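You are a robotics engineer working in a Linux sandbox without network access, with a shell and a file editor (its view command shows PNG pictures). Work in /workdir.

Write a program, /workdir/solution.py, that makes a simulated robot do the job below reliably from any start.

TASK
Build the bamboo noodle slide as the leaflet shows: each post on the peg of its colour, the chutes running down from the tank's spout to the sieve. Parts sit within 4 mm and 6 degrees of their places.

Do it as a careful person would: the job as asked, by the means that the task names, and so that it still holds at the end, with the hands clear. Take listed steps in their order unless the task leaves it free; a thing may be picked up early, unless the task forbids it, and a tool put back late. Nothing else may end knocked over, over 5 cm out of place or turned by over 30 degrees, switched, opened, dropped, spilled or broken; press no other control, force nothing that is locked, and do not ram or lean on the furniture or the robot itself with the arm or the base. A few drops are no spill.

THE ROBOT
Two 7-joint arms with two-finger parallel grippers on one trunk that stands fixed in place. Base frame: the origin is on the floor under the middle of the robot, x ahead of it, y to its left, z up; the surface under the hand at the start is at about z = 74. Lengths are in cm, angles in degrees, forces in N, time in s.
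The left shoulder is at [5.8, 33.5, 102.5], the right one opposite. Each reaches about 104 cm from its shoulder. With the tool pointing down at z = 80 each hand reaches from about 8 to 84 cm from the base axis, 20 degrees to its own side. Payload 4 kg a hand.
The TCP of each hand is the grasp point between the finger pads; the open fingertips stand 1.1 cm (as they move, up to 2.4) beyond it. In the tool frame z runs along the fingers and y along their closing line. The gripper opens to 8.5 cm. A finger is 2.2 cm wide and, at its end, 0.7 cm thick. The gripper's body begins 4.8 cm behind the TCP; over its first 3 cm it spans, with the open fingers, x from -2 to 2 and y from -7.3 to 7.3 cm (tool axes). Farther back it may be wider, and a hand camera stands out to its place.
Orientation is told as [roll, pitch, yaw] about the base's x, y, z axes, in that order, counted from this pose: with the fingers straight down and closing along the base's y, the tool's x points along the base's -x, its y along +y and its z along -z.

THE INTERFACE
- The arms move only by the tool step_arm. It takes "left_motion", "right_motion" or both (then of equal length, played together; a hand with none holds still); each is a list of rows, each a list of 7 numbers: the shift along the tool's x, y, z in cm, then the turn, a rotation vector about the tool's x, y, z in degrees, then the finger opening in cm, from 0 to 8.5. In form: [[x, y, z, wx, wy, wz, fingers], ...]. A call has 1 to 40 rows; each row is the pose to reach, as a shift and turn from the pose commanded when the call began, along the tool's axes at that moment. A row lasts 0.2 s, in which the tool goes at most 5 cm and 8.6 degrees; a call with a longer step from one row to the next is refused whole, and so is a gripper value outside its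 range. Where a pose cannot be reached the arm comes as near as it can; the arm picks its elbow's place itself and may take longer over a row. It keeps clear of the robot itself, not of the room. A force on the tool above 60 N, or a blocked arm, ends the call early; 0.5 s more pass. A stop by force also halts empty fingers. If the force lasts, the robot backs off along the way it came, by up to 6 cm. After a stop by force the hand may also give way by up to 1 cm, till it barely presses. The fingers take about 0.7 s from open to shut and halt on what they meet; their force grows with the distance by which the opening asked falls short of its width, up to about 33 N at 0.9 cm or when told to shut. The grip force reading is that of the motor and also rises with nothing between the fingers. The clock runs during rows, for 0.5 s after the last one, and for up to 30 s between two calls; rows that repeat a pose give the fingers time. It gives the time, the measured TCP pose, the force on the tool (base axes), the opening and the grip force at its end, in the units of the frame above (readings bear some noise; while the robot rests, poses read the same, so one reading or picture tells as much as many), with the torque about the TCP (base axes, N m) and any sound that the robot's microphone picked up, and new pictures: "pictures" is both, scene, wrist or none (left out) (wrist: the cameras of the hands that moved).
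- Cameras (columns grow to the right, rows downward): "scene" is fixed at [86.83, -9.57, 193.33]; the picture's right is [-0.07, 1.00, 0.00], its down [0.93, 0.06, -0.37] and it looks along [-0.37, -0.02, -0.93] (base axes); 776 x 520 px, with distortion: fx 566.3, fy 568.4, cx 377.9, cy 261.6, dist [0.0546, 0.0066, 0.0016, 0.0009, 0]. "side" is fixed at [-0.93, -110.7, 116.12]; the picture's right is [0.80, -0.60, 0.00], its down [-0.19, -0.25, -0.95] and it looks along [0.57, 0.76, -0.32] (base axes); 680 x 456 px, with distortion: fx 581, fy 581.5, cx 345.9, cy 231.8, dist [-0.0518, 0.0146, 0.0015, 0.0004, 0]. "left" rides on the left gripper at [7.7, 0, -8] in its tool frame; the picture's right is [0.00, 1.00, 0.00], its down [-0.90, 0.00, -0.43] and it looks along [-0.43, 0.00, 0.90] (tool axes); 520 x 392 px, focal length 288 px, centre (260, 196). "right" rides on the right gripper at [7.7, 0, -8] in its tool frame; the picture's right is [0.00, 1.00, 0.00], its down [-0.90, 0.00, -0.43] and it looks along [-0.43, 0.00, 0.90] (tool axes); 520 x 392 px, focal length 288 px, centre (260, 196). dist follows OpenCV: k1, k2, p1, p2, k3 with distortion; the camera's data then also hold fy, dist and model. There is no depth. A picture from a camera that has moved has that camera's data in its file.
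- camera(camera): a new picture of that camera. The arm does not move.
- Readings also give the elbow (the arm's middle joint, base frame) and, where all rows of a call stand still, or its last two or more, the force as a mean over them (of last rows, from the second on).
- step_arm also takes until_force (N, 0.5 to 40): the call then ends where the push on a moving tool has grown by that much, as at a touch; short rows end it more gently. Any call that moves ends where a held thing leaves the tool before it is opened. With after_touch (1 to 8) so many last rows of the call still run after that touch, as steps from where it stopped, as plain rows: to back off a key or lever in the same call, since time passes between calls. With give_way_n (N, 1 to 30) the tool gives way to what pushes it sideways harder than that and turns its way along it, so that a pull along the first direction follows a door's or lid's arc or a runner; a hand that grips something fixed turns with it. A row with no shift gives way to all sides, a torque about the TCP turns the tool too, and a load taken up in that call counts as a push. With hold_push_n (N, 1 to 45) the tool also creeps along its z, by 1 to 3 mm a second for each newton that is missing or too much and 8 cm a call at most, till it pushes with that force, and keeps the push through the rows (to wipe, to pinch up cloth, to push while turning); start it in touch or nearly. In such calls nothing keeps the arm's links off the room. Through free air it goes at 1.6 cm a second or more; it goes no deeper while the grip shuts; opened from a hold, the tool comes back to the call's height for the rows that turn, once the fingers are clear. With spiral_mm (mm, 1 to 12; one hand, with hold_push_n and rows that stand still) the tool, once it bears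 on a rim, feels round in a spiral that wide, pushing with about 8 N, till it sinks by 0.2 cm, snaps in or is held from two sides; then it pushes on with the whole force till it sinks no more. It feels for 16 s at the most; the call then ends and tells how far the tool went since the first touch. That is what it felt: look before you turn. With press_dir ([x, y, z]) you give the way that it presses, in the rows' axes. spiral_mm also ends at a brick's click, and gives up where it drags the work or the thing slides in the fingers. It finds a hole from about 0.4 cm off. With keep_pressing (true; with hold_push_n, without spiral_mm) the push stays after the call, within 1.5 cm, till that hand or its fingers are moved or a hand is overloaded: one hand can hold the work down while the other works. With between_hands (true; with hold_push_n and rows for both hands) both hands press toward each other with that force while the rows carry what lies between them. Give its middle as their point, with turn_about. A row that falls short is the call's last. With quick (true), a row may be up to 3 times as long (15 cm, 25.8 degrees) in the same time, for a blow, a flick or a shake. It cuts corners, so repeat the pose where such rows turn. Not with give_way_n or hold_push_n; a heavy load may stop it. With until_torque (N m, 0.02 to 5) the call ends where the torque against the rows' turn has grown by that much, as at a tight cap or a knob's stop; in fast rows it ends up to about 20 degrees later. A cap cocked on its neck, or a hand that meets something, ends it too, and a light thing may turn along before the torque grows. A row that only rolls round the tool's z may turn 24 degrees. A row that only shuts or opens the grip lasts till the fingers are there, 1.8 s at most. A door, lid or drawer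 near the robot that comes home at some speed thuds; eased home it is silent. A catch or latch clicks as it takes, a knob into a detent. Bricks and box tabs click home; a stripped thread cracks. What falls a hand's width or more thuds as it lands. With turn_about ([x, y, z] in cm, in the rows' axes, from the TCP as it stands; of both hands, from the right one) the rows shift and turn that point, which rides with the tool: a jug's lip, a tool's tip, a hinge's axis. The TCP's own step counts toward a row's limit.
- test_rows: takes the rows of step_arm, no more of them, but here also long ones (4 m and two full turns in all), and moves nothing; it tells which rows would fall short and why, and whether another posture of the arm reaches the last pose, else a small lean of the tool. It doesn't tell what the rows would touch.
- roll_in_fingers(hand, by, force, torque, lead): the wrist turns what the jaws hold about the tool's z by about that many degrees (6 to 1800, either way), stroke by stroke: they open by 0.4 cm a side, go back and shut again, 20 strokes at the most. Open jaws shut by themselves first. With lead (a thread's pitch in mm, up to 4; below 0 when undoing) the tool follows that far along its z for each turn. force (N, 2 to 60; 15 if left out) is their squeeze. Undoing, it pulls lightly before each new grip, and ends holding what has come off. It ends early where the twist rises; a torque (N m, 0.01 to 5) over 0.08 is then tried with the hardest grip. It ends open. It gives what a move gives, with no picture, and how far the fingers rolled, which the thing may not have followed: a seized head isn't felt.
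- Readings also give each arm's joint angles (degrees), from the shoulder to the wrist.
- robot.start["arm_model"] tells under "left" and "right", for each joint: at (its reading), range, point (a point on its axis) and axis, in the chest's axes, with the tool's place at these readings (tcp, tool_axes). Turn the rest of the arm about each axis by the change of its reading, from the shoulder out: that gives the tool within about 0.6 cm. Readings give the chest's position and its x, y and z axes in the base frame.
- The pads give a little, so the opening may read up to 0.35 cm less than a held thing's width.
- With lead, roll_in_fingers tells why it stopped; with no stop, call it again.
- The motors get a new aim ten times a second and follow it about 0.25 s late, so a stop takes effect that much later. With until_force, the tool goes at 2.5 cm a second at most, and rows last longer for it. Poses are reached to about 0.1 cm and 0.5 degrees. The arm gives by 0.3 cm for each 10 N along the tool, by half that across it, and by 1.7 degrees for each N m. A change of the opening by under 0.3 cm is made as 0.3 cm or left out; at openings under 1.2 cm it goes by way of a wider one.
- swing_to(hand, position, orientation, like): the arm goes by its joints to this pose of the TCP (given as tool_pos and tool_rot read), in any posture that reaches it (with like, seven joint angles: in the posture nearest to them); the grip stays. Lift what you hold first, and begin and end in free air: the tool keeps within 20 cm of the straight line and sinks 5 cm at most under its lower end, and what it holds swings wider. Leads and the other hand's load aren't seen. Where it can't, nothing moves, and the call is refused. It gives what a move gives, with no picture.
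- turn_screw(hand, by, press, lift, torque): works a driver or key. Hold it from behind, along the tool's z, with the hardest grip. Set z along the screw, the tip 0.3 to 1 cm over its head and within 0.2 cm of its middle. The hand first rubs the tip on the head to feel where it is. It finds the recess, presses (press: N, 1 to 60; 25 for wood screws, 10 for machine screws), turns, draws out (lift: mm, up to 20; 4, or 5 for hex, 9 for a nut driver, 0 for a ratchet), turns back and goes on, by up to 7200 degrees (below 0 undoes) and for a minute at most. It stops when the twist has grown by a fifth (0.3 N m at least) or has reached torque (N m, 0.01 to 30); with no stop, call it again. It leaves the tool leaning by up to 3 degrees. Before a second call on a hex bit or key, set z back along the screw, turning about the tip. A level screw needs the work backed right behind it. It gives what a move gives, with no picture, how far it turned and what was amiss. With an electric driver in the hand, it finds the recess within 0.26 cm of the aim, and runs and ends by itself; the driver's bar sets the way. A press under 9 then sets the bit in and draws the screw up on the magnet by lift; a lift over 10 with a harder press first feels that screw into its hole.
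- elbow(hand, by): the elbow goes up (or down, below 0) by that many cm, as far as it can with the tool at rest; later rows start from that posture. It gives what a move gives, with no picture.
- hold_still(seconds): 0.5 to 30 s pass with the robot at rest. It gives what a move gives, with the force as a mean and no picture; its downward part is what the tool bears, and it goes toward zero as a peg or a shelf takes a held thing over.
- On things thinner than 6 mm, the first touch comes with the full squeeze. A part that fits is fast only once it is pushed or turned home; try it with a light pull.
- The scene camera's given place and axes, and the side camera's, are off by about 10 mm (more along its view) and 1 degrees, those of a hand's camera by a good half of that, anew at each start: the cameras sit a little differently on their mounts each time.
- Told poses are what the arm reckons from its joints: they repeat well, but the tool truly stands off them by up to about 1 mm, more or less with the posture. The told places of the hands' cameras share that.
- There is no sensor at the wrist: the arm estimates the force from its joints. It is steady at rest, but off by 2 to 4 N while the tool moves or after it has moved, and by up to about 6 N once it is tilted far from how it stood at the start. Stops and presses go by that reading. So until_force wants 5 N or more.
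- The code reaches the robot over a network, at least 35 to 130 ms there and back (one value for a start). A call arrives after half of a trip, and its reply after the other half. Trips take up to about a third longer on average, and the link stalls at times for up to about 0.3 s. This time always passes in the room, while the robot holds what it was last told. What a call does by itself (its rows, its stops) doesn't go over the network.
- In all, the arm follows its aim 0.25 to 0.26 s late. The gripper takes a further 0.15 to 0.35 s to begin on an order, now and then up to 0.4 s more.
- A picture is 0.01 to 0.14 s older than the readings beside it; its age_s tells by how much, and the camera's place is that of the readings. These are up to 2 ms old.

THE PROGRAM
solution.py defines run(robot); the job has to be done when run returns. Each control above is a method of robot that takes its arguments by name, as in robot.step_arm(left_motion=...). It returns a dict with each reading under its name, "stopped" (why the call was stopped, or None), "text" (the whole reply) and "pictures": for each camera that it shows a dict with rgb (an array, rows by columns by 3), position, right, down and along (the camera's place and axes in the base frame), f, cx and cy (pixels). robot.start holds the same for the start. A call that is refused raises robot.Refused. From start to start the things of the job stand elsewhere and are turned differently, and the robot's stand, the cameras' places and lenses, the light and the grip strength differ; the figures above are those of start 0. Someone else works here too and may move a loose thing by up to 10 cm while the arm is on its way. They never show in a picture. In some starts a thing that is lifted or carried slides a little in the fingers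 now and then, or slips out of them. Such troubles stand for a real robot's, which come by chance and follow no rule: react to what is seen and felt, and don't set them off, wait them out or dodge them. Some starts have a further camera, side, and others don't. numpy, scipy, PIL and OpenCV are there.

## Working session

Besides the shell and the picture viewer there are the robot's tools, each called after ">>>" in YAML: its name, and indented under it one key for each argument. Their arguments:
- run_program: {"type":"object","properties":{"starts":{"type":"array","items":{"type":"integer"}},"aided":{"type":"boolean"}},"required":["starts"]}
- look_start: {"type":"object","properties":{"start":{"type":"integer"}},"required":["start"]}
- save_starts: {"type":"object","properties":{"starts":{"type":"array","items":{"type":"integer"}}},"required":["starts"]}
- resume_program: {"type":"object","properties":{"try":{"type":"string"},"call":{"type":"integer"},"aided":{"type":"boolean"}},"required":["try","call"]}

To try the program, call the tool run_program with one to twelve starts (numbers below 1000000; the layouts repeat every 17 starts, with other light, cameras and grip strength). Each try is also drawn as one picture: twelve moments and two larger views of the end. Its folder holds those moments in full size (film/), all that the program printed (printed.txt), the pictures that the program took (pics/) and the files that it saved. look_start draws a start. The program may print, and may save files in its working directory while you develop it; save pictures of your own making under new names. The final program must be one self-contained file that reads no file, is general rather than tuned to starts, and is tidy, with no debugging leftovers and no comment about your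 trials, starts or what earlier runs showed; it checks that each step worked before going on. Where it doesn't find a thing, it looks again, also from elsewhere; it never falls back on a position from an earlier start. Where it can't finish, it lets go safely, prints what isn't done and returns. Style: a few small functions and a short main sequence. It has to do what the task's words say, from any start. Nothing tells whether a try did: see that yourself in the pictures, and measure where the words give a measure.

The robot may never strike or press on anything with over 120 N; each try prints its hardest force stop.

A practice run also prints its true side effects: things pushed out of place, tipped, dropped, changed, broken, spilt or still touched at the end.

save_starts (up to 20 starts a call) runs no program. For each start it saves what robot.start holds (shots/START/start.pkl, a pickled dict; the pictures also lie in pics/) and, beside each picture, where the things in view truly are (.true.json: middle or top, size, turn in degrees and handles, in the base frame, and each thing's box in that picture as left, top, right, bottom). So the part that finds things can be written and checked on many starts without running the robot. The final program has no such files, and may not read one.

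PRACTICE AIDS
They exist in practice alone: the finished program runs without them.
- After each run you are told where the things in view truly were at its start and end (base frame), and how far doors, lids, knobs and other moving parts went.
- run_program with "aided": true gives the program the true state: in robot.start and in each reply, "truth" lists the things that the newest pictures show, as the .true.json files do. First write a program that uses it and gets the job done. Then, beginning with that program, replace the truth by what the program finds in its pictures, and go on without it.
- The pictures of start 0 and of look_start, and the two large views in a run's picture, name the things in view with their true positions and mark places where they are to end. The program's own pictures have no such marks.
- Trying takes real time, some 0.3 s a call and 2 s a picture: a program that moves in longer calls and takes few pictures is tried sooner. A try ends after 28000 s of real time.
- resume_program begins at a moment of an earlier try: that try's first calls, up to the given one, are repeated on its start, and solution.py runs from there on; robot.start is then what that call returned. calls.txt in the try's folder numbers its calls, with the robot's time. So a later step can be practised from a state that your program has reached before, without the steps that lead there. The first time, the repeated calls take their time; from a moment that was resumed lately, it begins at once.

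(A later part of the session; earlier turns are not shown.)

```bash
cd /workdir; cat src/d_arm.py src/f_plan.py
```

```text
# ---------------------------------------------------------------- arms

SIDES = {"left": 1, "right": -1}
UPPER_ARM, FOREARM, WRIST_TO_TCP = 42.08, 31.44, 30.95
JOINT_LIMITS = np.array([175, 126, 175, 145, 175, 117, 175])
JOINT_SIGNS = {"left": np.array([-1, 1, 1, 1, 1, 1, 1]), "right": np.array([1, 1, -1, 1, -1, 1, -1])}
WIDE_OPEN = 8.5


class Trouble(Exception):
    """A step did not go as it should."""


def shoulder(side):
    return np.array([6, 33.5 * SIDES[side], 102.5])


def posture(side, poses):
    """For tool poses: the joint angles with the elbow up, the reach to spare, and the elbow's and wrist's places."""
    wrist = poses[:, :3, 3] - WRIST_TO_TCP * poses[:, :3, 2] - shoulder(side)
    span, n = norm(wrist, axis=1, keepdims=True), unit(wrist)
    along = np.minimum((UPPER_ARM ** 2 - FOREARM ** 2 + span ** 2) / (2 * span), UPPER_ARM - 0.01)
    elbow = along * n + np.sqrt(UPPER_ARM ** 2 - along ** 2) * unit(UP - n * n[:, 2:])
    u, f, hinge = unit(elbow), unit(wrist - elbow), unit(np.cross(UP, n))
    N = np.stack([np.cross(hinge, f), hinge, f], 1) @ poses[:, :3, :3]
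    joints = [np.arctan2(n[:, 1], n[:, 0]), np.arcsin((np.cross(UP, u) * hinge).sum(1).clip(-1, 1)), 0 * n[:, 0],
              np.arccos((u * f).sum(1).clip(-1, 1)), np.arctan2(N[:, 1, 2], N[:, 0, 2]),
              np.arccos(N[:, 2, 2].clip(-1, 1)), np.arctan2(-N[:, 2, 1], N[:, 2, 0])]
    return (np.degrees(joints).T * JOINT_SIGNS[side], UPPER_ARM + FOREARM - span[:, 0],
            elbow + shoulder(side), wrist + shoulder(side))


def slack(side, poses):
    """How far tool poses keep from the arm's limits, a straight wrist and the robot's body, roughly in degrees."""
    joints, spare, _, wrist = posture(side, np.reshape(poses, (-1, 4, 4)))
    to_limits = ((JOINT_LIMITS - np.abs(joints)) * (1, 1, 1, 1, 0.4, 1, 0.5)).min(1)
    to_body = np.hypot(wrist[:, 0] - 6, np.maximum(wrist[:, 1] * SIDES[side], 0)) - 15
    least = np.min([to_limits, 6 * spare, 2 * (joints[:, 5] - 12), 4 * to_body], axis=0)
    return least.reshape(np.shape(poses)[:-2])


def course_of(side, T, roll=None):
    """A tool pose as place, lean and yaw; the yaw is counted on past a full turn as the last joint's roll is."""
    lean = unit(np.cross(-UP, T[:3, 2])) * angle(-UP, T[:3, 2])
    yaw = heading(-(turn(*-lean) @ T)[:3, 0])
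    joints, _, _, wrist = posture(side, T[None])
    rough = heading(wrist[0] - shoulder(side)) + 180 - SIDES[side] * (joints[0, 6] if roll is None else roll)
    return np.r_[T[:3, 3], lean[:2], yaw + 360 * np.round((rough - yaw) / 360)]


def poses_of(courses):
    flat = np.reshape(courses, (-1, 6))
    turns = (Rotation.from_rotvec(flat[:, 3:] * (1, 1, 0), degrees=True)
             * Rotation.from_rotvec(flat[:, 3:] * (0, 0, 1), degrees=True))
    poses = np.tile(SAME, (len(flat), 1, 1))
    poses[:, :3, :3], poses[:, :3, 3] = turns.as_matrix(), flat[:, :3]
    return (poses @ FINGERS_DOWN).reshape(*np.shape(courses)[:-1], 4, 4)


def paced(courses, pace):
    """The poses of rows that follow courses at so many cm a row at the most, easing in and out."""
    gaps = np.diff(courses, axis=0)
    rows = np.r_[0, np.cumsum(np.maximum(norm(gaps[:, :3], axis=1) / pace, norm(gaps[:, 3:], axis=1) / 8) + 1e-6)]
    count = int(np.ceil(rows[-1])) + 2 if rows[-1] > 0.5 else 1
    speed = np.minimum(np.minimum(np.arange(count), np.arange(count)[::-1]) + 1, 3)
    at = rows[-1] * np.cumsum(speed) / speed.sum()
    return poses_of(np.transpose([np.interp(at, rows, column) for column in np.transpose(courses)]))


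class Hand:
    """One arm: its last reading, its camera's true mounting and what it holds (in the tool's frame)."""

    def __init__(self, robot, side):
        self.robot, self.side, self.reading, self.opening = robot, side, robot.start, WIDE_OPEN
        self.mount, self.grey, self.load, self.grip = SAME, np.ones(3), None, None

    def read(self, name):
        return self.reading[f"{self.side}_{name}"]

    @property
    def pose(self):
        turned = Rotation.from_euler("xyz", self.read("tool_rot"), degrees=True).as_matrix()
        return frame(turned, self.read("tool_pos")) @ FINGERS_DOWN

    @property
    def course(self):
        return course_of(self.side, self.pose, self.read("joint angles")[6])

    @property
    def carried(self):
        return Thing(self.load.shape, self.pose @ self.load.T)

    @property
    def holds(self):
        return max(self.grip.width - 0.6, 0.1) < self.read("gripper_width") < self.grip.width + 0.45

    @property
    def twisted(self):
        """Whether the shoulder has rolled over into a posture that leaves little room to move."""
        return abs(self.read("joint angles")[2]) > 80

    def play(self, poses, openings=None, **options):
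        """Runs through the poses; tells why the arm stopped early, if it did."""
        openings = np.full(len(poses), self.opening) if openings is None else openings
        for first in range(0, len(poses), 40):
            steps = inv(self.pose) @ poses[first:first + 40]
            rows = [[*step[:3, 3].tolist(), *turn_of(step).tolist(), float(opening)]
                    for step, opening in zip(steps, openings[first:])]
            self.reading = self.robot.step_arm(**{f"{self.side}_motion": rows}, **options)
            self.opening = rows[-1][-1]
            if self.reading["stopped"]:
                return self.reading["stopped"]
        return None

    def go(self, T, pace=2.0, **options):
        """Goes straight to a pose nearby."""
        start, end = self.course, course_of(self.side, T)
        end[5] += 360 * np.round((start[5] - end[5]) / 360)
        return self.play(paced([start, end], pace), **options)

    def set_fingers(self, opening):
        self.play([self.pose], [opening])

    def raise_elbow(self):
        """Brings the elbow back up if it has swung aside."""
        if norm(posture(self.side, self.pose[None])[2][0] - self.read("elbow")) > 11:
            self.reading = self.robot.elbow(hand=self.side, by=30)

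    def untwist(self):
        """Swings the arm into its usual posture; the tool needs free air around it."""
        usual = posture(self.side, self.pose[None])[0][0]
        self.reading = self.robot.swing_to(hand=self.side, position=list(self.read("tool_pos")),
                                           orientation=list(self.read("tool_rot")), like=usual.tolist())

    def look(self):
        return View(self, self.robot.camera(camera=self.side)["pictures"][self.side])


# ---------------------------------------------------------------- keeping clear

BACK, LIFT, CRUISE = 4.5, 4.0, 108
Plan = namedtuple("Plan", "cost hand thing grip pick place")
NO_PLAN = Plan(np.inf, *[None] * 5)


@lru_cache(256)
def gripper_boxes(width, opening):
    """Boxes around a gripper whose fingers move between two openings: x from, x to, |y| from, |y| to, and front."""
    tip, inner, outer = fingertips(width), width / 2, opening / 2
    return np.array([(-1.1, 1.1, inner, outer + 0.75, tip), (-1.1, 1.1, inner, outer + 1.45, tip - 0.6),
                     (-1.5, 1.5, inner, outer + 3.0, tip - 3.75), (-2, 2, inner, outer + 3.8, tip - 5.5),
                     (-2, 2, 0, 7.2, -6), (-2, 2, 0, 3.75, -4.8), (-3.75, 3.75, 0, 3.75, -10.5),
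                     (6.5, 10.2, 0, 1.4, -8.6), (-5.7, -3, 0, 2, -8.6), (-5, 8.3, 0, 4.8, -14.2)])


def box_gap(boxes, points):
    """The least distance, up to 3 cm, from points in the tool's frame to boxes that reach back to the wrist."""
    x, y, z = points[:, 0], np.abs(points[:, 1]), points[:, 2]
    near = (y < 11) & (x > -9) & (x < 13) & (z < 5.5) & (z > -38)
    x, y, z = x[near, None], y[near, None], z[near, None]
    gaps = [np.maximum(boxes[:, 0] - x, x - boxes[:, 1]), np.maximum(boxes[:, 2] - y, y - boxes[:, 3]), z - boxes[:, 4]]
    return np.sqrt((np.maximum(gaps, 0) ** 2).sum(0).min(initial=9))


class Room:
    """The things that a hand and its load have to keep clear of; a gripper at work, by a margin at least."""

    def __init__(self, things, margin=0.2):
        self.things, self.margin = things, margin
        points = np.vstack([thing.skin for thing in things])
        self.points = points[points[:, 2] > ground(points, things, 0.1) + 0.1]
        self.tree, self.costs = cKDTree(self.points), {}

    def height(self, points):
        return np.min(points[:, 2] - ground(points, self.things, 0.3))

    def distance(self, points, reach):
        return self.tree.query(points, distance_upper_bound=reach)[0].min()

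    def covers(self, thing, way):
        """Whether a part lies across a thing's way out."""
        eye, parts = thing.centre + 300 * way, [other for other in self.things if other.shape.grips]
        return np.sum(cast(parts, eye, unit(thing.skin - eye))[0] < norm(thing.skin - eye, axis=1) - 1.2) > 8

    def gaps(self, side, T, boxes, load=None):
        """How far an arm with its tool at a pose, and its load, stay from the things and from the ground."""
        corners = np.vstack([np.c_[boxes[:, x], y * boxes[:, 3], boxes[:, 4]] for x in (0, 1) for y in (-1, 1)])
        _, _, (elbow,), (wrist,) = posture(side, T[None])
        arm = np.linspace(wrist, elbow, 8)
        aside = min(box_gap(boxes, moved(inv(T), self.points)), self.distance(arm, 12) - 7)
        above = min(self.height(moved(T, corners)), self.height(arm) - 7)
        if load is not None:
            skin = moved(T @ load.T, load.shape.skin[::4])
            aside, above = min(aside, self.distance(skin, 3)), min(above, self.height(skin))
        return aside, above

    def crowding(self, side, T, grip):
        """The cost of the gripper's nearness to things while it opens or shuts at a pose, or lifts from there."""
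        aside, above = self.gaps(side, T, gripper_boxes(grip.width, grip.opening))
        if aside < self.margin or above < 0.6 * self.margin:
            return np.inf
        if T[2, 2] > -0.99:
            lifted = [self.gaps(side, shift(z=z) @ T, gripper_boxes(grip.width, grip.width))[0] for z in (2.5, 6)]
            aside = min(aside, *lifted)
        return 8 * max(0, 1 - aside / 1.3) ** 2 if aside >= self.margin else np.inf

    def cheapest(self, side, poses, costs, grip, bound=np.inf):
        """Of poses with costs of their own, the one that costs least with its crowding, if under a bound."""
        best = None
        for index in np.argsort(costs):
            if costs[index] >= bound:
                break
            key = side, poses[index].tobytes(), grip.opening
            if key not in self.costs:
                self.costs[key] = self.crowding(side, poses[index], grip)
            cost = costs[index] + self.costs[key]
            if cost < bound:
                bound, best = cost, poses[index]
        return (np.inf if best is None else bound), best


def strain(side, poses):
    """The cost of working at poses, which the arm must also reach when drawn back and when lifted."""
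    least = np.min([slack(side, p) for p in (poses, poses @ shift(z=-BACK), shift(z=LIFT + 2) @ poses)], axis=0)
    return np.where(least > 4, 8 * np.maximum(0, 1 - least / 28) ** 2, np.inf)


@lru_cache
def usable_grips(shape):
    """The grips in which the open fingers pass the shape, and only their pads come to touch it."""
    def usable(grip):
        skin = moved(inv(grip.T), shape.skin)
        return (box_gap(gripper_boxes(grip.opening, grip.opening)[:2], skin) > 0
                and box_gap(gripper_boxes(grip.width + 0.5, grip.width)[2:], skin) > 0.25)

    return list(filter(usable, shape.grips))


def plan_move(hands, thing, goal, room, whim, firm=True, bound=np.inf):
    """The cheapest way to take a thing to a goal in one grip; whims are random costs that vary a second try."""
    grips, best = [grip for grip in usable_grips(thing.shape) if grip.firm or not firm], NO_PLAN
    tools = thing.shape.spins[None] @ np.array([grip.T for grip in grips])[:, None]
    for hand in hands:
        picks, places = thing.T @ tools, goal @ tools
        pick_costs, place_costs = strain(hand.side, picks), strain(hand.side, places)
        own = np.array([grip.cost for grip in grips]) + whim(len(grips))
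        floors = own + pick_costs.min(1) + place_costs.min(1)
        for k in np.argsort(floors):
            spare = min(bound, best.cost) - own[k]
            if floors[k] >= spare + own[k]:
                break
            first, pick = room.cheapest(hand.side, picks[k], pick_costs[k], grips[k], spare - place_costs[k].min())
            if pick is not None:
                second, place = room.cheapest(hand.side, places[k], place_costs[k], grips[k], spare - first)
                if place is not None:
                    best = Plan(own[k] + first + second, hand, thing, grips[k], pick, place)
    return best


def free_spots(shape, rest, room, area, near):
    """Poses for a resting shape on level ground; first the roomy ones clear of the base, central and near a point."""
    (edge, right), (_, left) = area
    flat, base, spots = cKDTree(room.points[:, :2]), cKDTree(room.things[0].skin[:, :2]), []
    yaws = (0,) if shape.is_round and abs(rest[2, 2]) > 0.99 else range(0, 360, 45)
    for x, y, yaw in itertools.product(np.arange(edge + 5, 75, 2.0), np.arange(right + 8, left - 8, 2.0), yaws):
        spot = shift(x, y) @ turn(z=yaw) @ rest
        foot = moved(spot, shape.skin[::9])
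        space = min(flat.query(foot[:, :2], distance_upper_bound=7)[0].min(), 6, foot[:, 0].min() - edge)
        if space > 2:
            heights = ground(np.vstack([foot + (a, b, 0) for a in (-1, 1) for b in (-1, 1)]), room.things, 0)
            if np.ptp(heights) == 0 and heights[0] < TABLE_TOP + BASE_TOP - 0.1:
                space += min(base.query(foot[:, :2])[0].min(), 11) / 2
                cost = abs(x - 48) / 10 + np.hypot(x - near[0], y - near[1]) / 12 - space
                spots.append((cost, shift(z=heights[0]) @ spot))
    return [spot for _, spot in sorted(spots, key=lambda pair: pair[0])]


def within_reach(side, courses, wanted):
    """The courses, each moved toward or away from the shoulder as little as it takes to have the wanted slack."""
    out = courses[:, :2] - shoulder(side)[:2]
    way = np.c_[unit(out) * np.sign(48 - norm(out, axis=1, keepdims=True)), np.zeros((len(out), 4))]
    tries = courses[:, None] + np.arange(0, 20, 0.5)[:, None] * way[:, None]
    good = slack(side, poses_of(tries)) >= wanted
    return tries[np.arange(len(tries)), good.argmax(1)] if good.any(1).all() else None


def high_route(hand, goal):
    """Three legs to a high pose that keep above anything that may stand on the table."""
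    start, end = hand.course, course_of(hand.side, goal)
    raised = np.r_[start[:2], max(start[2], CRUISE - 2), start[3:]]
    return [start, raised], [raised, end], [end, end]


def humped(path, clear):
    """A path with heights as low as are clear; it climbs ahead of what is in its way and has no dips."""
    def rising(courses):
        height = min(path[[0, -1], 2])
        for course in courses:
            while height < CRUISE + 20 and not clear(np.r_[course[:2], height, course[3:]][None]):
                height += 1.5
            yield height

    heights, stations = np.minimum([*rising(path)], [*rising(path[::-1])][::-1]), np.arange(len(path))
    heights[[0, -1]] = np.maximum(heights, path[:, 2])[[0, -1]]
    return np.c_[path[:, :2], (heights - 1.5 * np.abs(stations[:, None] - stations)).max(1), path[:, 3:]]


def bowed_paths(hand, path, clear, edge):
    """A path bowed this way and that, and humped; first where a load is low and far from the table's near edge."""
    def hazard(path):
        x, _, z, _ = (poses_of(path) @ [*(hand.load.centre if hand.load else (0, 0, 0)), 1]).T
        return np.mean(z + 0.6 * np.maximum(0, edge + 20 - x))

    arc = np.sin(np.linspace(0, np.pi, len(path)))[:, None] * np.eye(6)[0] * norm(path[-1, :2] - path[0, :2])
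    yield from sorted((humped(path + bow * arc, clear) for bow in (0, 0.12, -0.12, 0.24)), key=hazard)


def line(*stops):
    """Closely spaced courses that run straight from stop to stop."""
    return np.vstack([np.linspace(a, b, int(max(norm((b - a)[:3]) / 1.5, norm((b - a)[3:]) / 6)) + 2)
                      for a, b in zip(stops, stops[1:])])


def way_out(course, clear):
    """The nearest course, at or beside the one given, from which the hand can rise freely."""
    for far, yaw in [(0, 0), *itertools.product((2, 4, 7), range(0, 360, 30))]:
        aside = course + far * np.r_[turn(z=yaw)[:2, 0], 0.5, 0, 0, 0]
        if clear(line(course, aside, np.r_[aside[:2], max(aside[2], CRUISE + 3), aside[3:]])):
            return aside
    return course


def route(hand, goal, room, opening, edge):
    """Three legs to a pose: up, across (level if the hand is empty) and down; or straight to one nearby."""
    def clear(boxes, least, leg):
        leg = within_reach(hand.side, leg, wanted)
        return leg is not None and all((np.array(room.gaps(hand.side, T, boxes, hand.load)) >= least).all()
                                       for T in poses_of(leg))

    start, end = hand.course, course_of(hand.side, goal)
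    wanted = min(8, slack(hand.side, poses_of([start, end])).min() - 0.01)
    width = round(min(hand.read("gripper_width"), WIDE_OPEN), 1)
    openings = (width, width, width) if hand.load else (width, max(width, opening), opening)
    boxes = [gripper_boxes(min(width, each), each) for each in openings]
    first, last = (0.6 * np.minimum(room.gaps(hand.side, poses_of(course), box, hand.load), 1) - 0.01
                   for course, box in ((start, boxes[0]), (end, boxes[2])))
    if len(line(start, end)) < 9 and clear(boxes[1], np.minimum(first, last) / 0.65, line(start, end)):
        return [start] * 2, within_reach(hand.side, line(start, end), wanted), [end] * 2
    leaving, crossing, arriving = (partial(clear, *pair) for pair in zip(boxes, (first, 2, last)))
    for sidestep in (False, True):
        out, back = (way_out(start, leaving), way_out(end, arriving)) if sidestep else (start, end)
        path = line(out, back)
        level = [] if hand.load else [np.c_[path[:, :2], np.full(len(path), path[:, 2].max()), path[:, 3:]]]
        for path in itertools.chain(level, bowed_paths(hand, path, crossing, edge)):
            for floor in path[:, 2].min() + np.arange(0, 30, 1.5):
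                path[:, 2] = np.maximum(path[:, 2], floor)
                up, down = line(start, out, path[0]), line(path[-1], back, end)
                if leaving(up) and crossing(path) and arriving(down):
                    return [within_reach(hand.side, leg, wanted) for leg in (up, path, down)]
    raise Trouble("there is no clear way")
```

```bash
cd /workdir; cat src/e_bench.py src/g_look.py; cat dev/tail.py dev/res.py
```

```text
# ---------------------------------------------------------------- what stands where

WORK_AREA = np.array([(17, -94), (92, 58)])
LEAST, SURE = 0.17, 0.3  # scores of a search
GONE, THERE = 0.14, 0.25  # shares of matching edges
FLAT = np.array([1, 1, 1e-4, 1e-4, 1e-4, 1])
LANDMARKS = np.array([(*place, BASE_TOP) for place in [*sum(PEGS.values(), []), *CUP_RINGS, TUB_RING]])
KIT = {CHUTE: 3, TUB: 1, SIEVE: 1, TANK: 1, CUP: 2, **{post: 2 for post in POSTS.values()}, LID: 1, SPOUT: 1}
Guess = namedtuple("Guess", "score thing")


def refit(thing, views, others, spread, axes=None):
    """A thing where the views show it, and how well its edges match there."""
    change, match = fit([thing], views, others, spread, axes)
    return thing.after(change), match


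def edge_count(things, views, others):
    """How many of the things' edge points the views should show."""
    return sum(len(outline(view, things, others).points) for view in views)


def track(things, views, others, spread, wider, guesses=(SAME,), axes=None):
    """Fits things close to their poses, unless they match clearly better after a wider fit from a guessed motion."""
    def tried(guess, reach):
        change, match = fit([thing.after(guess) for thing in things], views, others, reach, axes)
        return change @ guess, match

    def support(pair):
        return pair[1] * edge_count([thing.after(pair[0]) for thing in things], views, others) ** 0.25

    near = tried(SAME, spread)
    far = tried(max((tried(guess, wider) for guess in guesses), key=support)[0], spread)
    return far if support(far) > 1.12 * support(near) + 0.06 else near


def sightings(T, views):
    """The base as each view that covers it would place it, starting from a pose, and how well it matches."""
    fits = [(view, refit(Thing(BASE, T), [view], [], FLAT * (1.3, 1.3, 1, 1, 1, 2))[0]) for view in views
            if view.inside(view.project(moved(T, LANDMARKS))[0]).sum() >= 7]
    return [(view, *refit(base, [view], [], (0.2, 0.2, 0.5, 1, 1, 0.5))) for view, base in fits]


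def find_base(views):
    guesses = [T @ end for T in Evidence(views, [], *WORK_AREA).candidates(BASE, 0, TABLE_TOP, 2)
               for end in (SAME, turn(z=180))]
    return Thing(BASE, max(guesses, key=lambda T: sum(match for *_, match in sightings(T, views))))


def calibrate(hands, views, rough):
    """Works out, from how the base shows in the views, where it is and how each camera sits on its hand."""
    def unpack(x):
        for hand, offset in zip(hands, x[3:].reshape(-1, 6)):
            hand.mount = shift(*offset[:3]) @ turn(*offset[3:])
        return shift(*x[:2]) @ rough.T @ turn(z=x[2])

    def misfit(x):
        marks = moved(unpack(x), LANDMARKS)
        errors = [(view.project(marks)[0] - spots)[view.inside(spots)].ravel() / 0.5 for view, spots in seen]
        return np.concatenate([*errors, x[3:] / 0.6])

    seen = [(view, view.project(moved(base.T, LANDMARKS))[0])
            for view, base, match in sightings(rough.T, views) if match > 0.25]
    if any(sum(view.hand is hand for view, _ in seen) < 2 for hand in hands):
        raise Trouble("the base does not show well enough")
    return Thing(BASE, unpack(least_squares(misfit, np.zeros(3 + 6 * len(hands)), loss="soft_l1").x))


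def find_leaflet(views, base):
    """The leaflet stands where the views agree on what is printed on its page."""
    def agreed(x, yaw):
        plane = shift(x, base.centre[1], TABLE_TOP) @ turn(z=yaw) @ PAGE @ turn(y=-90) @ shift(y=-40)
        shown = np.array([view.flattened(detail, plane, (40, 160)) for view, detail in zip(views, details)])
        return np.convolve(np.cbrt(shown.sum(0) ** 2 - (shown ** 2).sum(0)).sum(0), np.ones(84), "valid")

    greys = [np.log(view.rgb.mean(2) + 8) for view in views]
    details = [np.clip(cv2.GaussianBlur(g, (0, 0), 2) - cv2.GaussianBlur(g, (0, 0), 7), -0.1, 0.1) for g in greys]
    x, yaw = base.centre[0] + 24, 0
    for xs, yaws in ((np.arange(-12, 13), np.arange(-15, 16, 3)), (np.arange(-3, 4) / 4, np.arange(-2, 3))):
        x, yaw = max(itertools.product(x + xs, yaw + yaws), key=lambda guess: agreed(*guess).max())
    aside = CELL * agreed(x, yaw).argmax() - 19
    rough = Thing(LEAFLET, shift(x, base.centre[1], TABLE_TOP) @ turn(z=yaw) @ shift(y=aside))
    return refit(rough, views, [base], FLAT * (0.3, 1.5, 1, 1, 1, 0.5))[0]


def ground(points, things, margin):
    """The height of the table, tray or base under each point, with these grown by a margin."""
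    heights = np.full(len(points), TABLE_TOP)
    for thing in things:
        if thing.shape in (BASE, *TRAYS):
            half = thing.shape.solids[0].half
            on = (np.abs(moved(inv(thing.T), points)[:, :2]) < half[:2] + margin).all(1)
            heights[on] = TABLE_TOP + 2 * half[2]
    return heights


def judged(thing, views, others, spread=(0.7, 0.7, 0.5, 8, 8, 6)):
    """A guess fitted to the views and scored by its edges, its colours and how it rests on the ground."""
    thing, _ = refit(thing, views, others, spread)
    thing, match = refit(thing, views, others, (0.3, 0.3, 0.3, 5, 5, 3))
    sunk = np.max(ground(thing.skin, others, -0.3) - thing.skin[:, 2])
    score = match * colour_match(thing, views, others) * np.interp(sunk, (0.2, 1.5), (1, 0.5))
    return Guess(0 if overlaps(thing, others) else score, thing)


def settled(thing, others):
    """A thing put exactly on the ground, and exactly level, where it nearly is so."""
    T = thing.T
    for rest in thing.shape.rests:
        up = T[:3, :3] @ rest[2, :3] if thing.shape is not SPOUT else unit(UP - T[:3, 2] * T[2, 2])
        if angle(up, UP) < 2.5:
            T = nudged(T, np.r_[0, 0, 0, unit(np.cross(up, UP)) * angle(up, UP)], thing.shape.centre)
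    skin = moved(T, thing.shape.skin)
    sunk = np.max(ground(skin, others, -0.3) - skin[:, 2])
    return Thing(thing.shape, shift(z=sunk) @ T if abs(sunk) < 0.45 else T)


def overlaps(thing, others):
    near = [other.skin for other in others if norm(other.centre - thing.centre) < other.shape.radius + 2]
    return bool(near) and np.mean(cKDTree(np.vstack(near)).query(thing.skin)[0] < 0.25) > 0.3


def best_of(guesses):
    return max(guesses, key=lambda guess: guess.score)


def right_way_round(guess, views, others):
    """The guess or, if its score and colours are better, a lookalike of it."""
    for other in guess.thing.shape.lookalikes if guess.score > LEAST else ():
        rival = judged(Thing(guess.thing.shape, guess.thing.T @ other), views, others)
        if rival.score + colour_lead(rival.thing, guess.thing, views, others) / 2 > guess.score and rival.score > LEAST:
            guess = rival
    return guess


def as_coloured(thing, views, others):
    """A thing, or a lookalike of it if the colours clearly speak for that."""
    rivals = [Thing(thing.shape, thing.T @ other) for other in thing.shape.lookalikes]
    leads = [colour_lead(rival, thing, views, others) for rival in rivals]
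    return [thing, *rivals][np.argmax([0.3, *leads])]


def search(shape, views, known, area, hints=()):
    """The likeliest place of a shape besides the known things; odd rests are tried if the usual one fails."""
    evidence = Evidence(views, known, *area)
    best = best_of([Guess(-1, None), *(judged(hint, views, known) for hint in hints)])
    heights = (TRAY_TOP / 2, BASE_TOP) if hints else (TRAY_TOP / 2,)
    for rest in range(len(shape.rests)):
        for height in heights:
            guesses = evidence.candidates(shape, rest, TABLE_TOP + height, 4)
            best = best_of([best, *(judged(Thing(shape, T), views, known) for T in guesses)])
        if best.score > SURE:
            break
    return right_way_round(best, views, known)


def find_trays(views, known, area):
    """The trays on the two sides of the base, each turned so that its x points away from the robot."""
    middle, trays = known[0].centre[1], []
    for shape, half in zip(TRAYS, ([(area[0, 0], middle), area[1]], [area[0], (area[1, 0], middle)])):
        guesses = [T @ turn(z=90 * round(-heading(T[:3, 0]) / 90))
                   for T in Evidence(views, known, *np.array(half)).candidates(shape, 0, TABLE_TOP, 5)]
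        tray, match = max((refit(Thing(shape, T), views, known, FLAT * (1.5, 1.5, 1, 1, 1, 4)) for T in guesses),
                          key=lambda pair: pair[1])
        trays += [tray] if match > 0.25 else []
    return trays


# ---------------------------------------------------------------- moving about and looking

SURVEY = {"right": [(48, -5, -90), (62, -25, -90), (40, -42, -90), (55, -54, -90), (42, -74, 90), (62, -52, 90),
                    (44, -34, 90)],
          "left": [(62, 24, 90), (42, 12, 90), (55, -5, 90), (44, 4, -90), (60, 20, -90), (42, 36, -90)]}
CAMERA = np.array([7.7, 0, -8])
CAMERA_SLANT = 25.6


def sits_at(thing, goal):
    """Whether a thing is within the task's tolerance of a pose."""
    off, shape = inv(goal) @ thing.T, thing.shape
    turned = min(angle((off @ spin)[:3, 2], UP) for spin in shape.spins) if shape.is_round else norm(turn_of(off))
    return norm(moved(off, shape.centre) - shape.centre) < 0.4 and turned < 6


class Bench:
    """The hands, and what is known to stand where; lost things keep the pose in which they were last seen."""

    def __init__(self, robot):
        self.hands = [Hand(robot, side) for side in SURVEY]
        self.base, self.area, self.surveyed = None, WORK_AREA, False
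        self.setbacks, self.random = 0, np.random.default_rng(0)
        self.fixtures, self.loose, self.lost, self.built = [], [], [], {}

    def things(self, *without):
        everything = (self.base, *self.fixtures, *self.built.values(), *self.loose)
        return [thing for thing in everything if thing not in without]

    def room(self, *without):
        """What to keep clear of; after setbacks a gripper may come closer."""
        return Room(self.things(*without) + self.lost, margin=0.2 if self.setbacks < 2 else 0.08)

    def missing(self):
        held = [hand.load for hand in self.hands if hand.load]
        return list((Counter(KIT) - Counter(thing.shape for thing in self.things() + held)).elements())

    def whims(self, count):
        """Random costs that vary the choice of grip after setbacks."""
        return self.random.uniform(0, 1.5 * self.setbacks, count)

    def to_do(self):
        return [index for index in range(len(STEPS)) if index not in self.built]

    def on_base(self, thing):
        return ground(thing.centre[None], [self.base], 0)[0] > TABLE_TOP

    def carries(self, thing):
        return any(self.built.get(k) is thing for index in self.built for k, _ in STEPS[index].anchors)

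    def vacancies(self, shape):
        """The places, by their steps, that are ready to take a shape."""
        return {index: self.goal(STEPS[index]) for index in self.to_do()
                if STEPS[index].shape is shape and all(k in self.built for k, _ in STEPS[index].anchors)}

    def seat(self, index, thing):
        """Notes a thing as built, level and at the height of its place."""
        goal = self.goal(STEPS[index])
        self.built[index] = Thing(thing.shape, shift(*(thing.centre - moved(goal, thing.shape.centre))[:2]) @ goal)

    def add(self, thing):
        """Notes a thing as built if it sits in a vacant place of its kind, and else as loose."""
        for index, goal in self.vacancies(thing.shape).items():
            if sits_at(thing, goal):
                return self.seat(index, thing)
        self.loose.append(settled(thing, self.things()))

    def remove(self, thing):
        self.loose = [other for other in self.loose if other is not thing]
        self.built = {index: other for index, other in self.built.items() if other is not thing}

    def lose(self, thing):
        self.remove(thing)
        self.lost.append(thing)

    def move_base(self, change):
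        for thing in (self.base, *self.built.values()):
            thing.T = change @ thing.T

    def way(self, step):
        return self.base.T[:3, :3] @ step.way

    def exit_of(self, thing):
        """The direction in which a thing leaves where it is: up, unless it sticks in a place entered otherwise."""
        ways = [self.way(step) for step in STEPS if step.shape is thing.shape
                and norm(thing.centre - moved(self.base.T @ step.T, step.shape.centre)) < 2]
        return -ways[0] if ways else UP

    def goal(self, step):
        """Where a step's part belongs, given where the parts that carry it really stand."""
        goal = self.base.T @ step.T
        if not step.anchors:
            return goal
        meant = np.array([moved(self.base.T @ STEPS[k].T, point) for k, point in step.anchors])
        found = np.array([moved(self.built[k].T, point) for k, point in step.anchors])
        yaw = heading(found[-1] - found[0]) - heading(meant[-1] - meant[0])
        offset = step.share * (found - meant).mean(0)[:2]
        return nudged(goal, np.r_[offset, 0, 0, 0, yaw], moved(inv(goal), meant.mean(0)))


def viewpoint(place, yaw, off):
    """The tool pose that has the camera at a place, looking so many degrees off straight down."""
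    return shift(*place) @ turn(z=yaw) @ turn(y=CAMERA_SLANT - off) @ FINGERS_DOWN @ shift(*-CAMERA)


def travel(bench, hand, goal, opening=WIDE_OPEN):
    """Goes to a pose, clear of everything known, and sets an empty hand's opening on the way."""
    opening = hand.opening if hand.load else opening
    legs = route(hand, goal, bench.room(), opening, bench.area[0, 0]) if bench.base else high_route(hand, goal)
    up, *onward = (paced(leg, pace) for leg, pace in zip(legs, (2.5, 3, 2.5) if hand.load else (3.5, 4.6, 3)))
    stop = hand.play(np.vstack([up, *onward]), [hand.opening] * len(up) + [opening] * sum(map(len, onward)))
    note("travel", hand.side, goal[:3, 3], stop, gap(hand.pose, goal), hand.read("joint angles"))  # DEV
    if stop or norm(hand.pose[:3, 3] - goal[:3, 3]) > 0.8:
        raise Trouble(f"the {hand.side} hand was stopped on its way")
    hand.raise_elbow()


def park(bench, hand):
    """Takes a hand out of the way, high at its own side."""
    goal = poses_of([42, 62 * SIDES[hand.side], CRUISE, 0, 0, 180])
    if norm(hand.pose[:3, 3] - goal[:3, 3]) > 2:
        travel(bench, hand, goal)
    if hand.twisted and not hand.load:
        hand.untwist()
        note("untwist", hand.read("joint angles"), gap(goal, hand.pose))  # DEV


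def make_way(bench, hand):
    """Readies a hand for work: the other one is parked, and so is this one if its arm is twisted."""
    for other in sorted(bench.hands, key=lambda other: other is hand):
        if other is not hand or hand.twisted:
            park(bench, other)


def sweep(bench, scatter=0):
    """Views of the whole table, from places scattered by so much."""
    views = []
    for hand in bench.hands:
        make_way(bench, hand)
        for x, y, yaw in SURVEY[hand.side]:
            aside = shift(*bench.random.uniform(-scatter, scatter, 2))
            travel(bench, hand, aside @ viewpoint((x, y, CRUISE + 9), yaw, 12))
            views.append(hand.look())
    return views


def vantage_points(hand, target, room, height):
    """The poses from which a hand's camera can look down on a point from a height above it."""
    poses = np.array([viewpoint(target + height * (UP - np.tan(np.radians(off)) * turn(z=yaw)[:3, 0]), yaw, off)
                      for off in (22, 38) for yaw in range(0, 360, 20)])
    poses = poses[slack(hand.side, poses) > 12]
    return [T for T in poses if min(room.gaps(hand.side, T, gripper_boxes(0, WIDE_OPEN))) > 2.5]


def look_around(bench, target, count, hands, height=29):
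    """Views of a point from sides far apart, by whichever of the hands has most choice."""
    def novelty(T):
        return min([angle(T[:3, 0], other[:3, 0]) for other in chosen], default=0) + 40 * bench.random.random()

    choices = {hand: vantage_points(hand, target, bench.room(), height) for hand in hands}
    hand, chosen, views = max(hands, key=lambda hand: len(choices[hand])), [], []
    for _ in choices[hand][:count]:
        chosen.append(max(choices[hand], key=novelty))
    make_way(bench, hand)
    for T in sorted(chosen, key=lambda T: abs(course_of(hand.side, T)[5] - hand.course[5])):
        travel(bench, hand, T)
        views.append(hand.look())
    return views


def shows(views, thing, others):
    """Whether enough of a thing's edges lie open to the views to judge it by."""
    return edge_count([thing], [view for view in views if view.inside(view.project(thing.centre)[0])], others) > 40


def recheck(bench, views, things):
    """Counts those of the things as lost that the views should show but don't, from the top down."""
    for thing in sorted(things, key=lambda thing: -thing.centre[2]):
        others = bench.things(thing)
        if not bench.carries(thing) and shows(views, thing, others):
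            match = refit(thing, views, others, (0.2, 0.2, 0.15, 2, 2, 2))[1]
            if match < GONE:
                note("gone", round(match, 2), desc(thing))  # DEV
                snap("gone", views[0], [thing], others)  # DEV
                bench.lose(thing)


def confirm(bench, index, views):
    """Measures a built part; it is built no longer if it sits wrong, also when looked at from other sides."""
    thing, others = bench.built[index], bench.things(bench.built[index])
    for again in (False, True):
        if again:
            views = views + look_around(bench, thing.centre, 3, [views[0].hand], height=26)
        change, match = track([thing], views, others, FLAT * (0.12, 0.12, 1, 1, 1, 1), (0.5, 0.5, 0.5, 4, 4, 3))
        seen = as_coloured(thing.after(change), views, others)
        snap("placed", views[-1], [seen], others, index, round(match, 2), gap(thing.T, seen.T), gap(bench.goal(STEPS[index]), seen.T)[:3])  # DEV
        if match > THERE and sits_at(seen, bench.goal(STEPS[index])):
            return bench.seat(index, seen)
    bench.remove(thing)
    (bench.loose if match > THERE else bench.lost).append(seen)
    raise Trouble(f"the {thing.shape.name} does not sit in its place")


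def find_missing(bench, views, area, least):
    for shape in bench.missing():
        hints = [thing for thing in bench.lost if thing.shape is shape]
        score, thing = search(shape, views, bench.things(), area, hints)
        note("search", round(score, 2), desc(thing), truth_near(thing))  # DEV
        if score > least:
            bench.add(thing)


def survey(bench, scatter):
    """Finds the base, calibrates the cameras on it and finds everything else."""
    bench.base = None
    views = sweep(bench, scatter)
    for hand in bench.hands:
        hand.grey = grey_of([view.raw for view in views if view.hand is hand])
    bench.base = find_base(views)
    bench.fixtures = [find_leaflet(views, bench.base)]
    for hand in bench.hands[::-1]:
        views += look_around(bench, bench.base.centre, 2, [hand])
    bench.base = calibrate(bench.hands, views, bench.base)
    bench.fixtures = [find_leaflet(views, bench.base)]
    bench.area = Evidence(views, [bench.base], *WORK_AREA).table()
    bench.fixtures += find_trays(views, bench.things(), bench.area)
    note("base", desc(bench.base), bench.area.ravel(), *map(desc, bench.fixtures))  # DEV
    find_missing(bench, views, bench.area, LEAST)
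    bench.surveyed = True


def follow_base(bench):
    """Finds the base again, with all that is built on it."""
    views = look_around(bench, bench.base.centre, 3, bench.hands)
    site = [bench.base, *bench.built.values()]
    guesses = [T @ end @ inv(bench.base.T) for end in (SAME, turn(z=180))
               for T in Evidence(views, [], *bench.area).candidates(BASE, 0, TABLE_TOP, 2)]
    change, match = track(site, views, bench.things(*site), FLAT * 0.3, FLAT * 1.5, [SAME, *guesses])
    note("follow", round(match, 2), gap(bench.base.T, change @ bench.base.T))  # DEV
    if match > THERE:
        bench.move_base(change)
    recheck(bench, views, [*bench.loose, *bench.built.values()])


def overview(bench):
    return look_around(bench, bench.base.centre + 8 * UP, 4, bench.hands, height=32)


def find_on_slide(bench, views):
    """Looks for what is missing about its own place, and for the spout also in the chutes and the sieve."""
    for shape in bench.missing():
        hollows = [thing.T @ T for thing in bench.built.values() for T in HOLLOWS.get(thing.shape, ())]
        poses = [*bench.vacancies(shape).values(), *(hollows if shape is SPOUT else ())]
        guess = best_of([Guess(-1, None), *(judged(Thing(shape, T), views, bench.things()) for T in poses)])
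        note("nooks", round(guess.score, 2), guess.thing and desc(guess.thing))  # DEV
        if guess.score > SURE:
            bench.add(right_way_round(guess, views, bench.things()).thing)


def look_for_missing(bench):
    """Looks for what is missing: near where it was last seen, then all over the table, then on the slide."""
    if bench.base in bench.lost:
        bench.lost.remove(bench.base)
        follow_base(bench)
    if bench.lost:
        low, high = bench.area
        middle = np.clip(bench.lost[0].centre[:2], low + 3, high - 3)
        views = look_around(bench, np.r_[middle, TABLE_TOP + 2], 3, bench.hands)
        recheck(bench, views, [*bench.loose, *bench.built.values()])
        find_missing(bench, views, np.clip([middle - 20, middle + 20], low, high), SURE)
    if bench.missing():
        views = sweep(bench, scatter=4)
        recheck(bench, views, [*bench.loose, *bench.built.values()])
        find_missing(bench, views, bench.area, LEAST)
    if bench.missing() and bench.built:
        find_on_slide(bench, overview(bench))
    bench.lost = []


import pickle, time, traceback, os
np.set_printoptions(precision=2, suppress=True, linewidth=250)
LOG = dict(f=None, n=0, t=0, calls=0, truth=None, snaps=[])
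SH = {x.name: x for x in [BASE, LEAFLET, *KIT, *TRAYS]}
def note(*a):
    if LOG['f'] is None: LOG['f'] = open('log.txt', 'w')
    a = [np.round(np.array(x, float), 2) if isinstance(x, (list, np.ndarray)) else x for x in a]
    print(f"[{LOG['calls']} {LOG['t']:.0f}s]", *[str(x).replace('\n', ' ') for x in a], file=LOG['f'], flush=True)
def desc(t):
    return f'{t.shape.name} {t.centre.round(2)} yaw {heading(t.T[:3,0]):.1f} tilt {angle(t.T[:3,2],UP):.1f}'
def gap(A, B):
    return np.r_[B[:3, 3] - A[:3, 3], turn_of(B @ inv(A))].round(2)
def truth_near(t):
    tr = LOG['truth']; tr = tr['things'] if isinstance(tr, dict) else tr
    if not tr: return ''
    b = min(tr, key=lambda x: norm(np.array(x['centre']) - t.centre))
    return f"true {b['centre']} {b['yaw']} {b['tilt']}" if norm(np.array(b['centre']) - t.centre) < 3 else ''
def snap(name, v, things, others, *a):
    LOG['n'] += 1
    note(name, f"#{LOG['n']}", *a, desc(things[0]), truth_near(things[0]))
    LOG['snaps'].append(dict(n=LOG['n'], name=name, png=cv2.imencode('.png', v.raw)[1] if not LOG['snaps'] or LOG.get('v') is not v else None, told=v.told, mount=v.hand.mount, grey=v.hand.grey,
        side=v.hand.side, pose=v.gripper.T, width=v.hand.read('gripper_width'), things=[(t.shape.name, t.T) for t in things], others=[(t.shape.name, t.T) for t in others], truth=LOG['truth']))
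    LOG['v'] = v
class Proxy:
    def __init__(s, r): s.r = r; s.start = r.start; s.Refused = r.Refused; s.f = open('replies.txt', 'w')
    def __getattr__(s, name):
        def call(**k):
            LOG['calls'] += 1
            o = getattr(s.r, name)(**k)
            LOG['t'] = o.get('time_s', LOG['t'])
            if name == 'camera': LOG['truth'] = o.get('truth')
            print(LOG['calls'], name, {a: (len(b), np.round(b[-1], 2).tolist()) if a.endswith('motion') else b for a, b in k.items()}, o['text'].replace('\n', ' | ')[:1500] if name != 'camera' else '', file=s.f, flush=True)
            if LOG['calls'] > MAXCALLS: raise SystemExit
            return o
        return call
MAXCALLS = 900
RESUME = None
def dump(t): return None if t is None else (t.shape.name, t.T)
def undump(d): return None if d is None else Thing(SH[d[0]], d[1])
real_survey = survey
STATES = {}
def checkpoint(bench, index):
    if RESUME and len(RESUME) > 2 and index > RESUME[2]: raise SystemExit
    if index in STATES: return
    STATES[index] = dict(call=LOG['calls'], base=dump(bench.base), area=bench.area, fixtures=list(map(dump, bench.fixtures)), loose=list(map(dump, bench.loose)),
        built={k: dump(t) for k, t in bench.built.items()}, hands=[(h.mount, h.grey, h.opening) for h in bench.hands])
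    pickle.dump(STATES, open('states.pkl', 'wb'))
    note('STEP', index)
def survey(bench, scatter):
    if not RESUME: return real_survey(bench, scatter)
    d = RESUME[0]; LOG['calls'] = d['call']
    bench.base, bench.area, bench.fixtures, bench.loose = undump(d['base']), d['area'], list(map(undump, d['fixtures'])), list(map(undump, d['loose']))
    bench.built = {k: undump(t) for k, t in d['built'].items()}; bench.surveyed = True
    for h, (h.mount, h.grey, h.opening) in ((h, x) for h, x in zip(bench.hands, d['hands'])): pass
real_run = run
def run(robot):
    t = time.process_time()
    try: real_run(Proxy(robot))
    except BaseException: note('CRASH', traceback.format_exc()); print(traceback.format_exc()[-600:])
    note('cpu', time.process_time() - t)
    pickle.dump(LOG['snaps'], open('snaps.pkl', 'wb'))
"""python dev/res.py RUN STEP [LAST] : builds a solution.py that resumes at a step; prints the call number"""
import sys,pickle,glob,os,base64
os.system('sh dev/mk.sh')
d=pickle.load(open(glob.glob(f'runs/{sys.argv[1]}*/states.pkl')[0],'rb'))[int(sys.argv[2])]
open('solution.py','a').write(f"\nimport base64\nRESUME=(pickle.loads(base64.b64decode({base64.b64encode(pickle.dumps(d))!r})),{','.join(sys.argv[2:])})\n")
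if os.path.exists('dev/extra.py'): open('solution.py','a').write(open('dev/extra.py').read())
print('call',d['call'])
```

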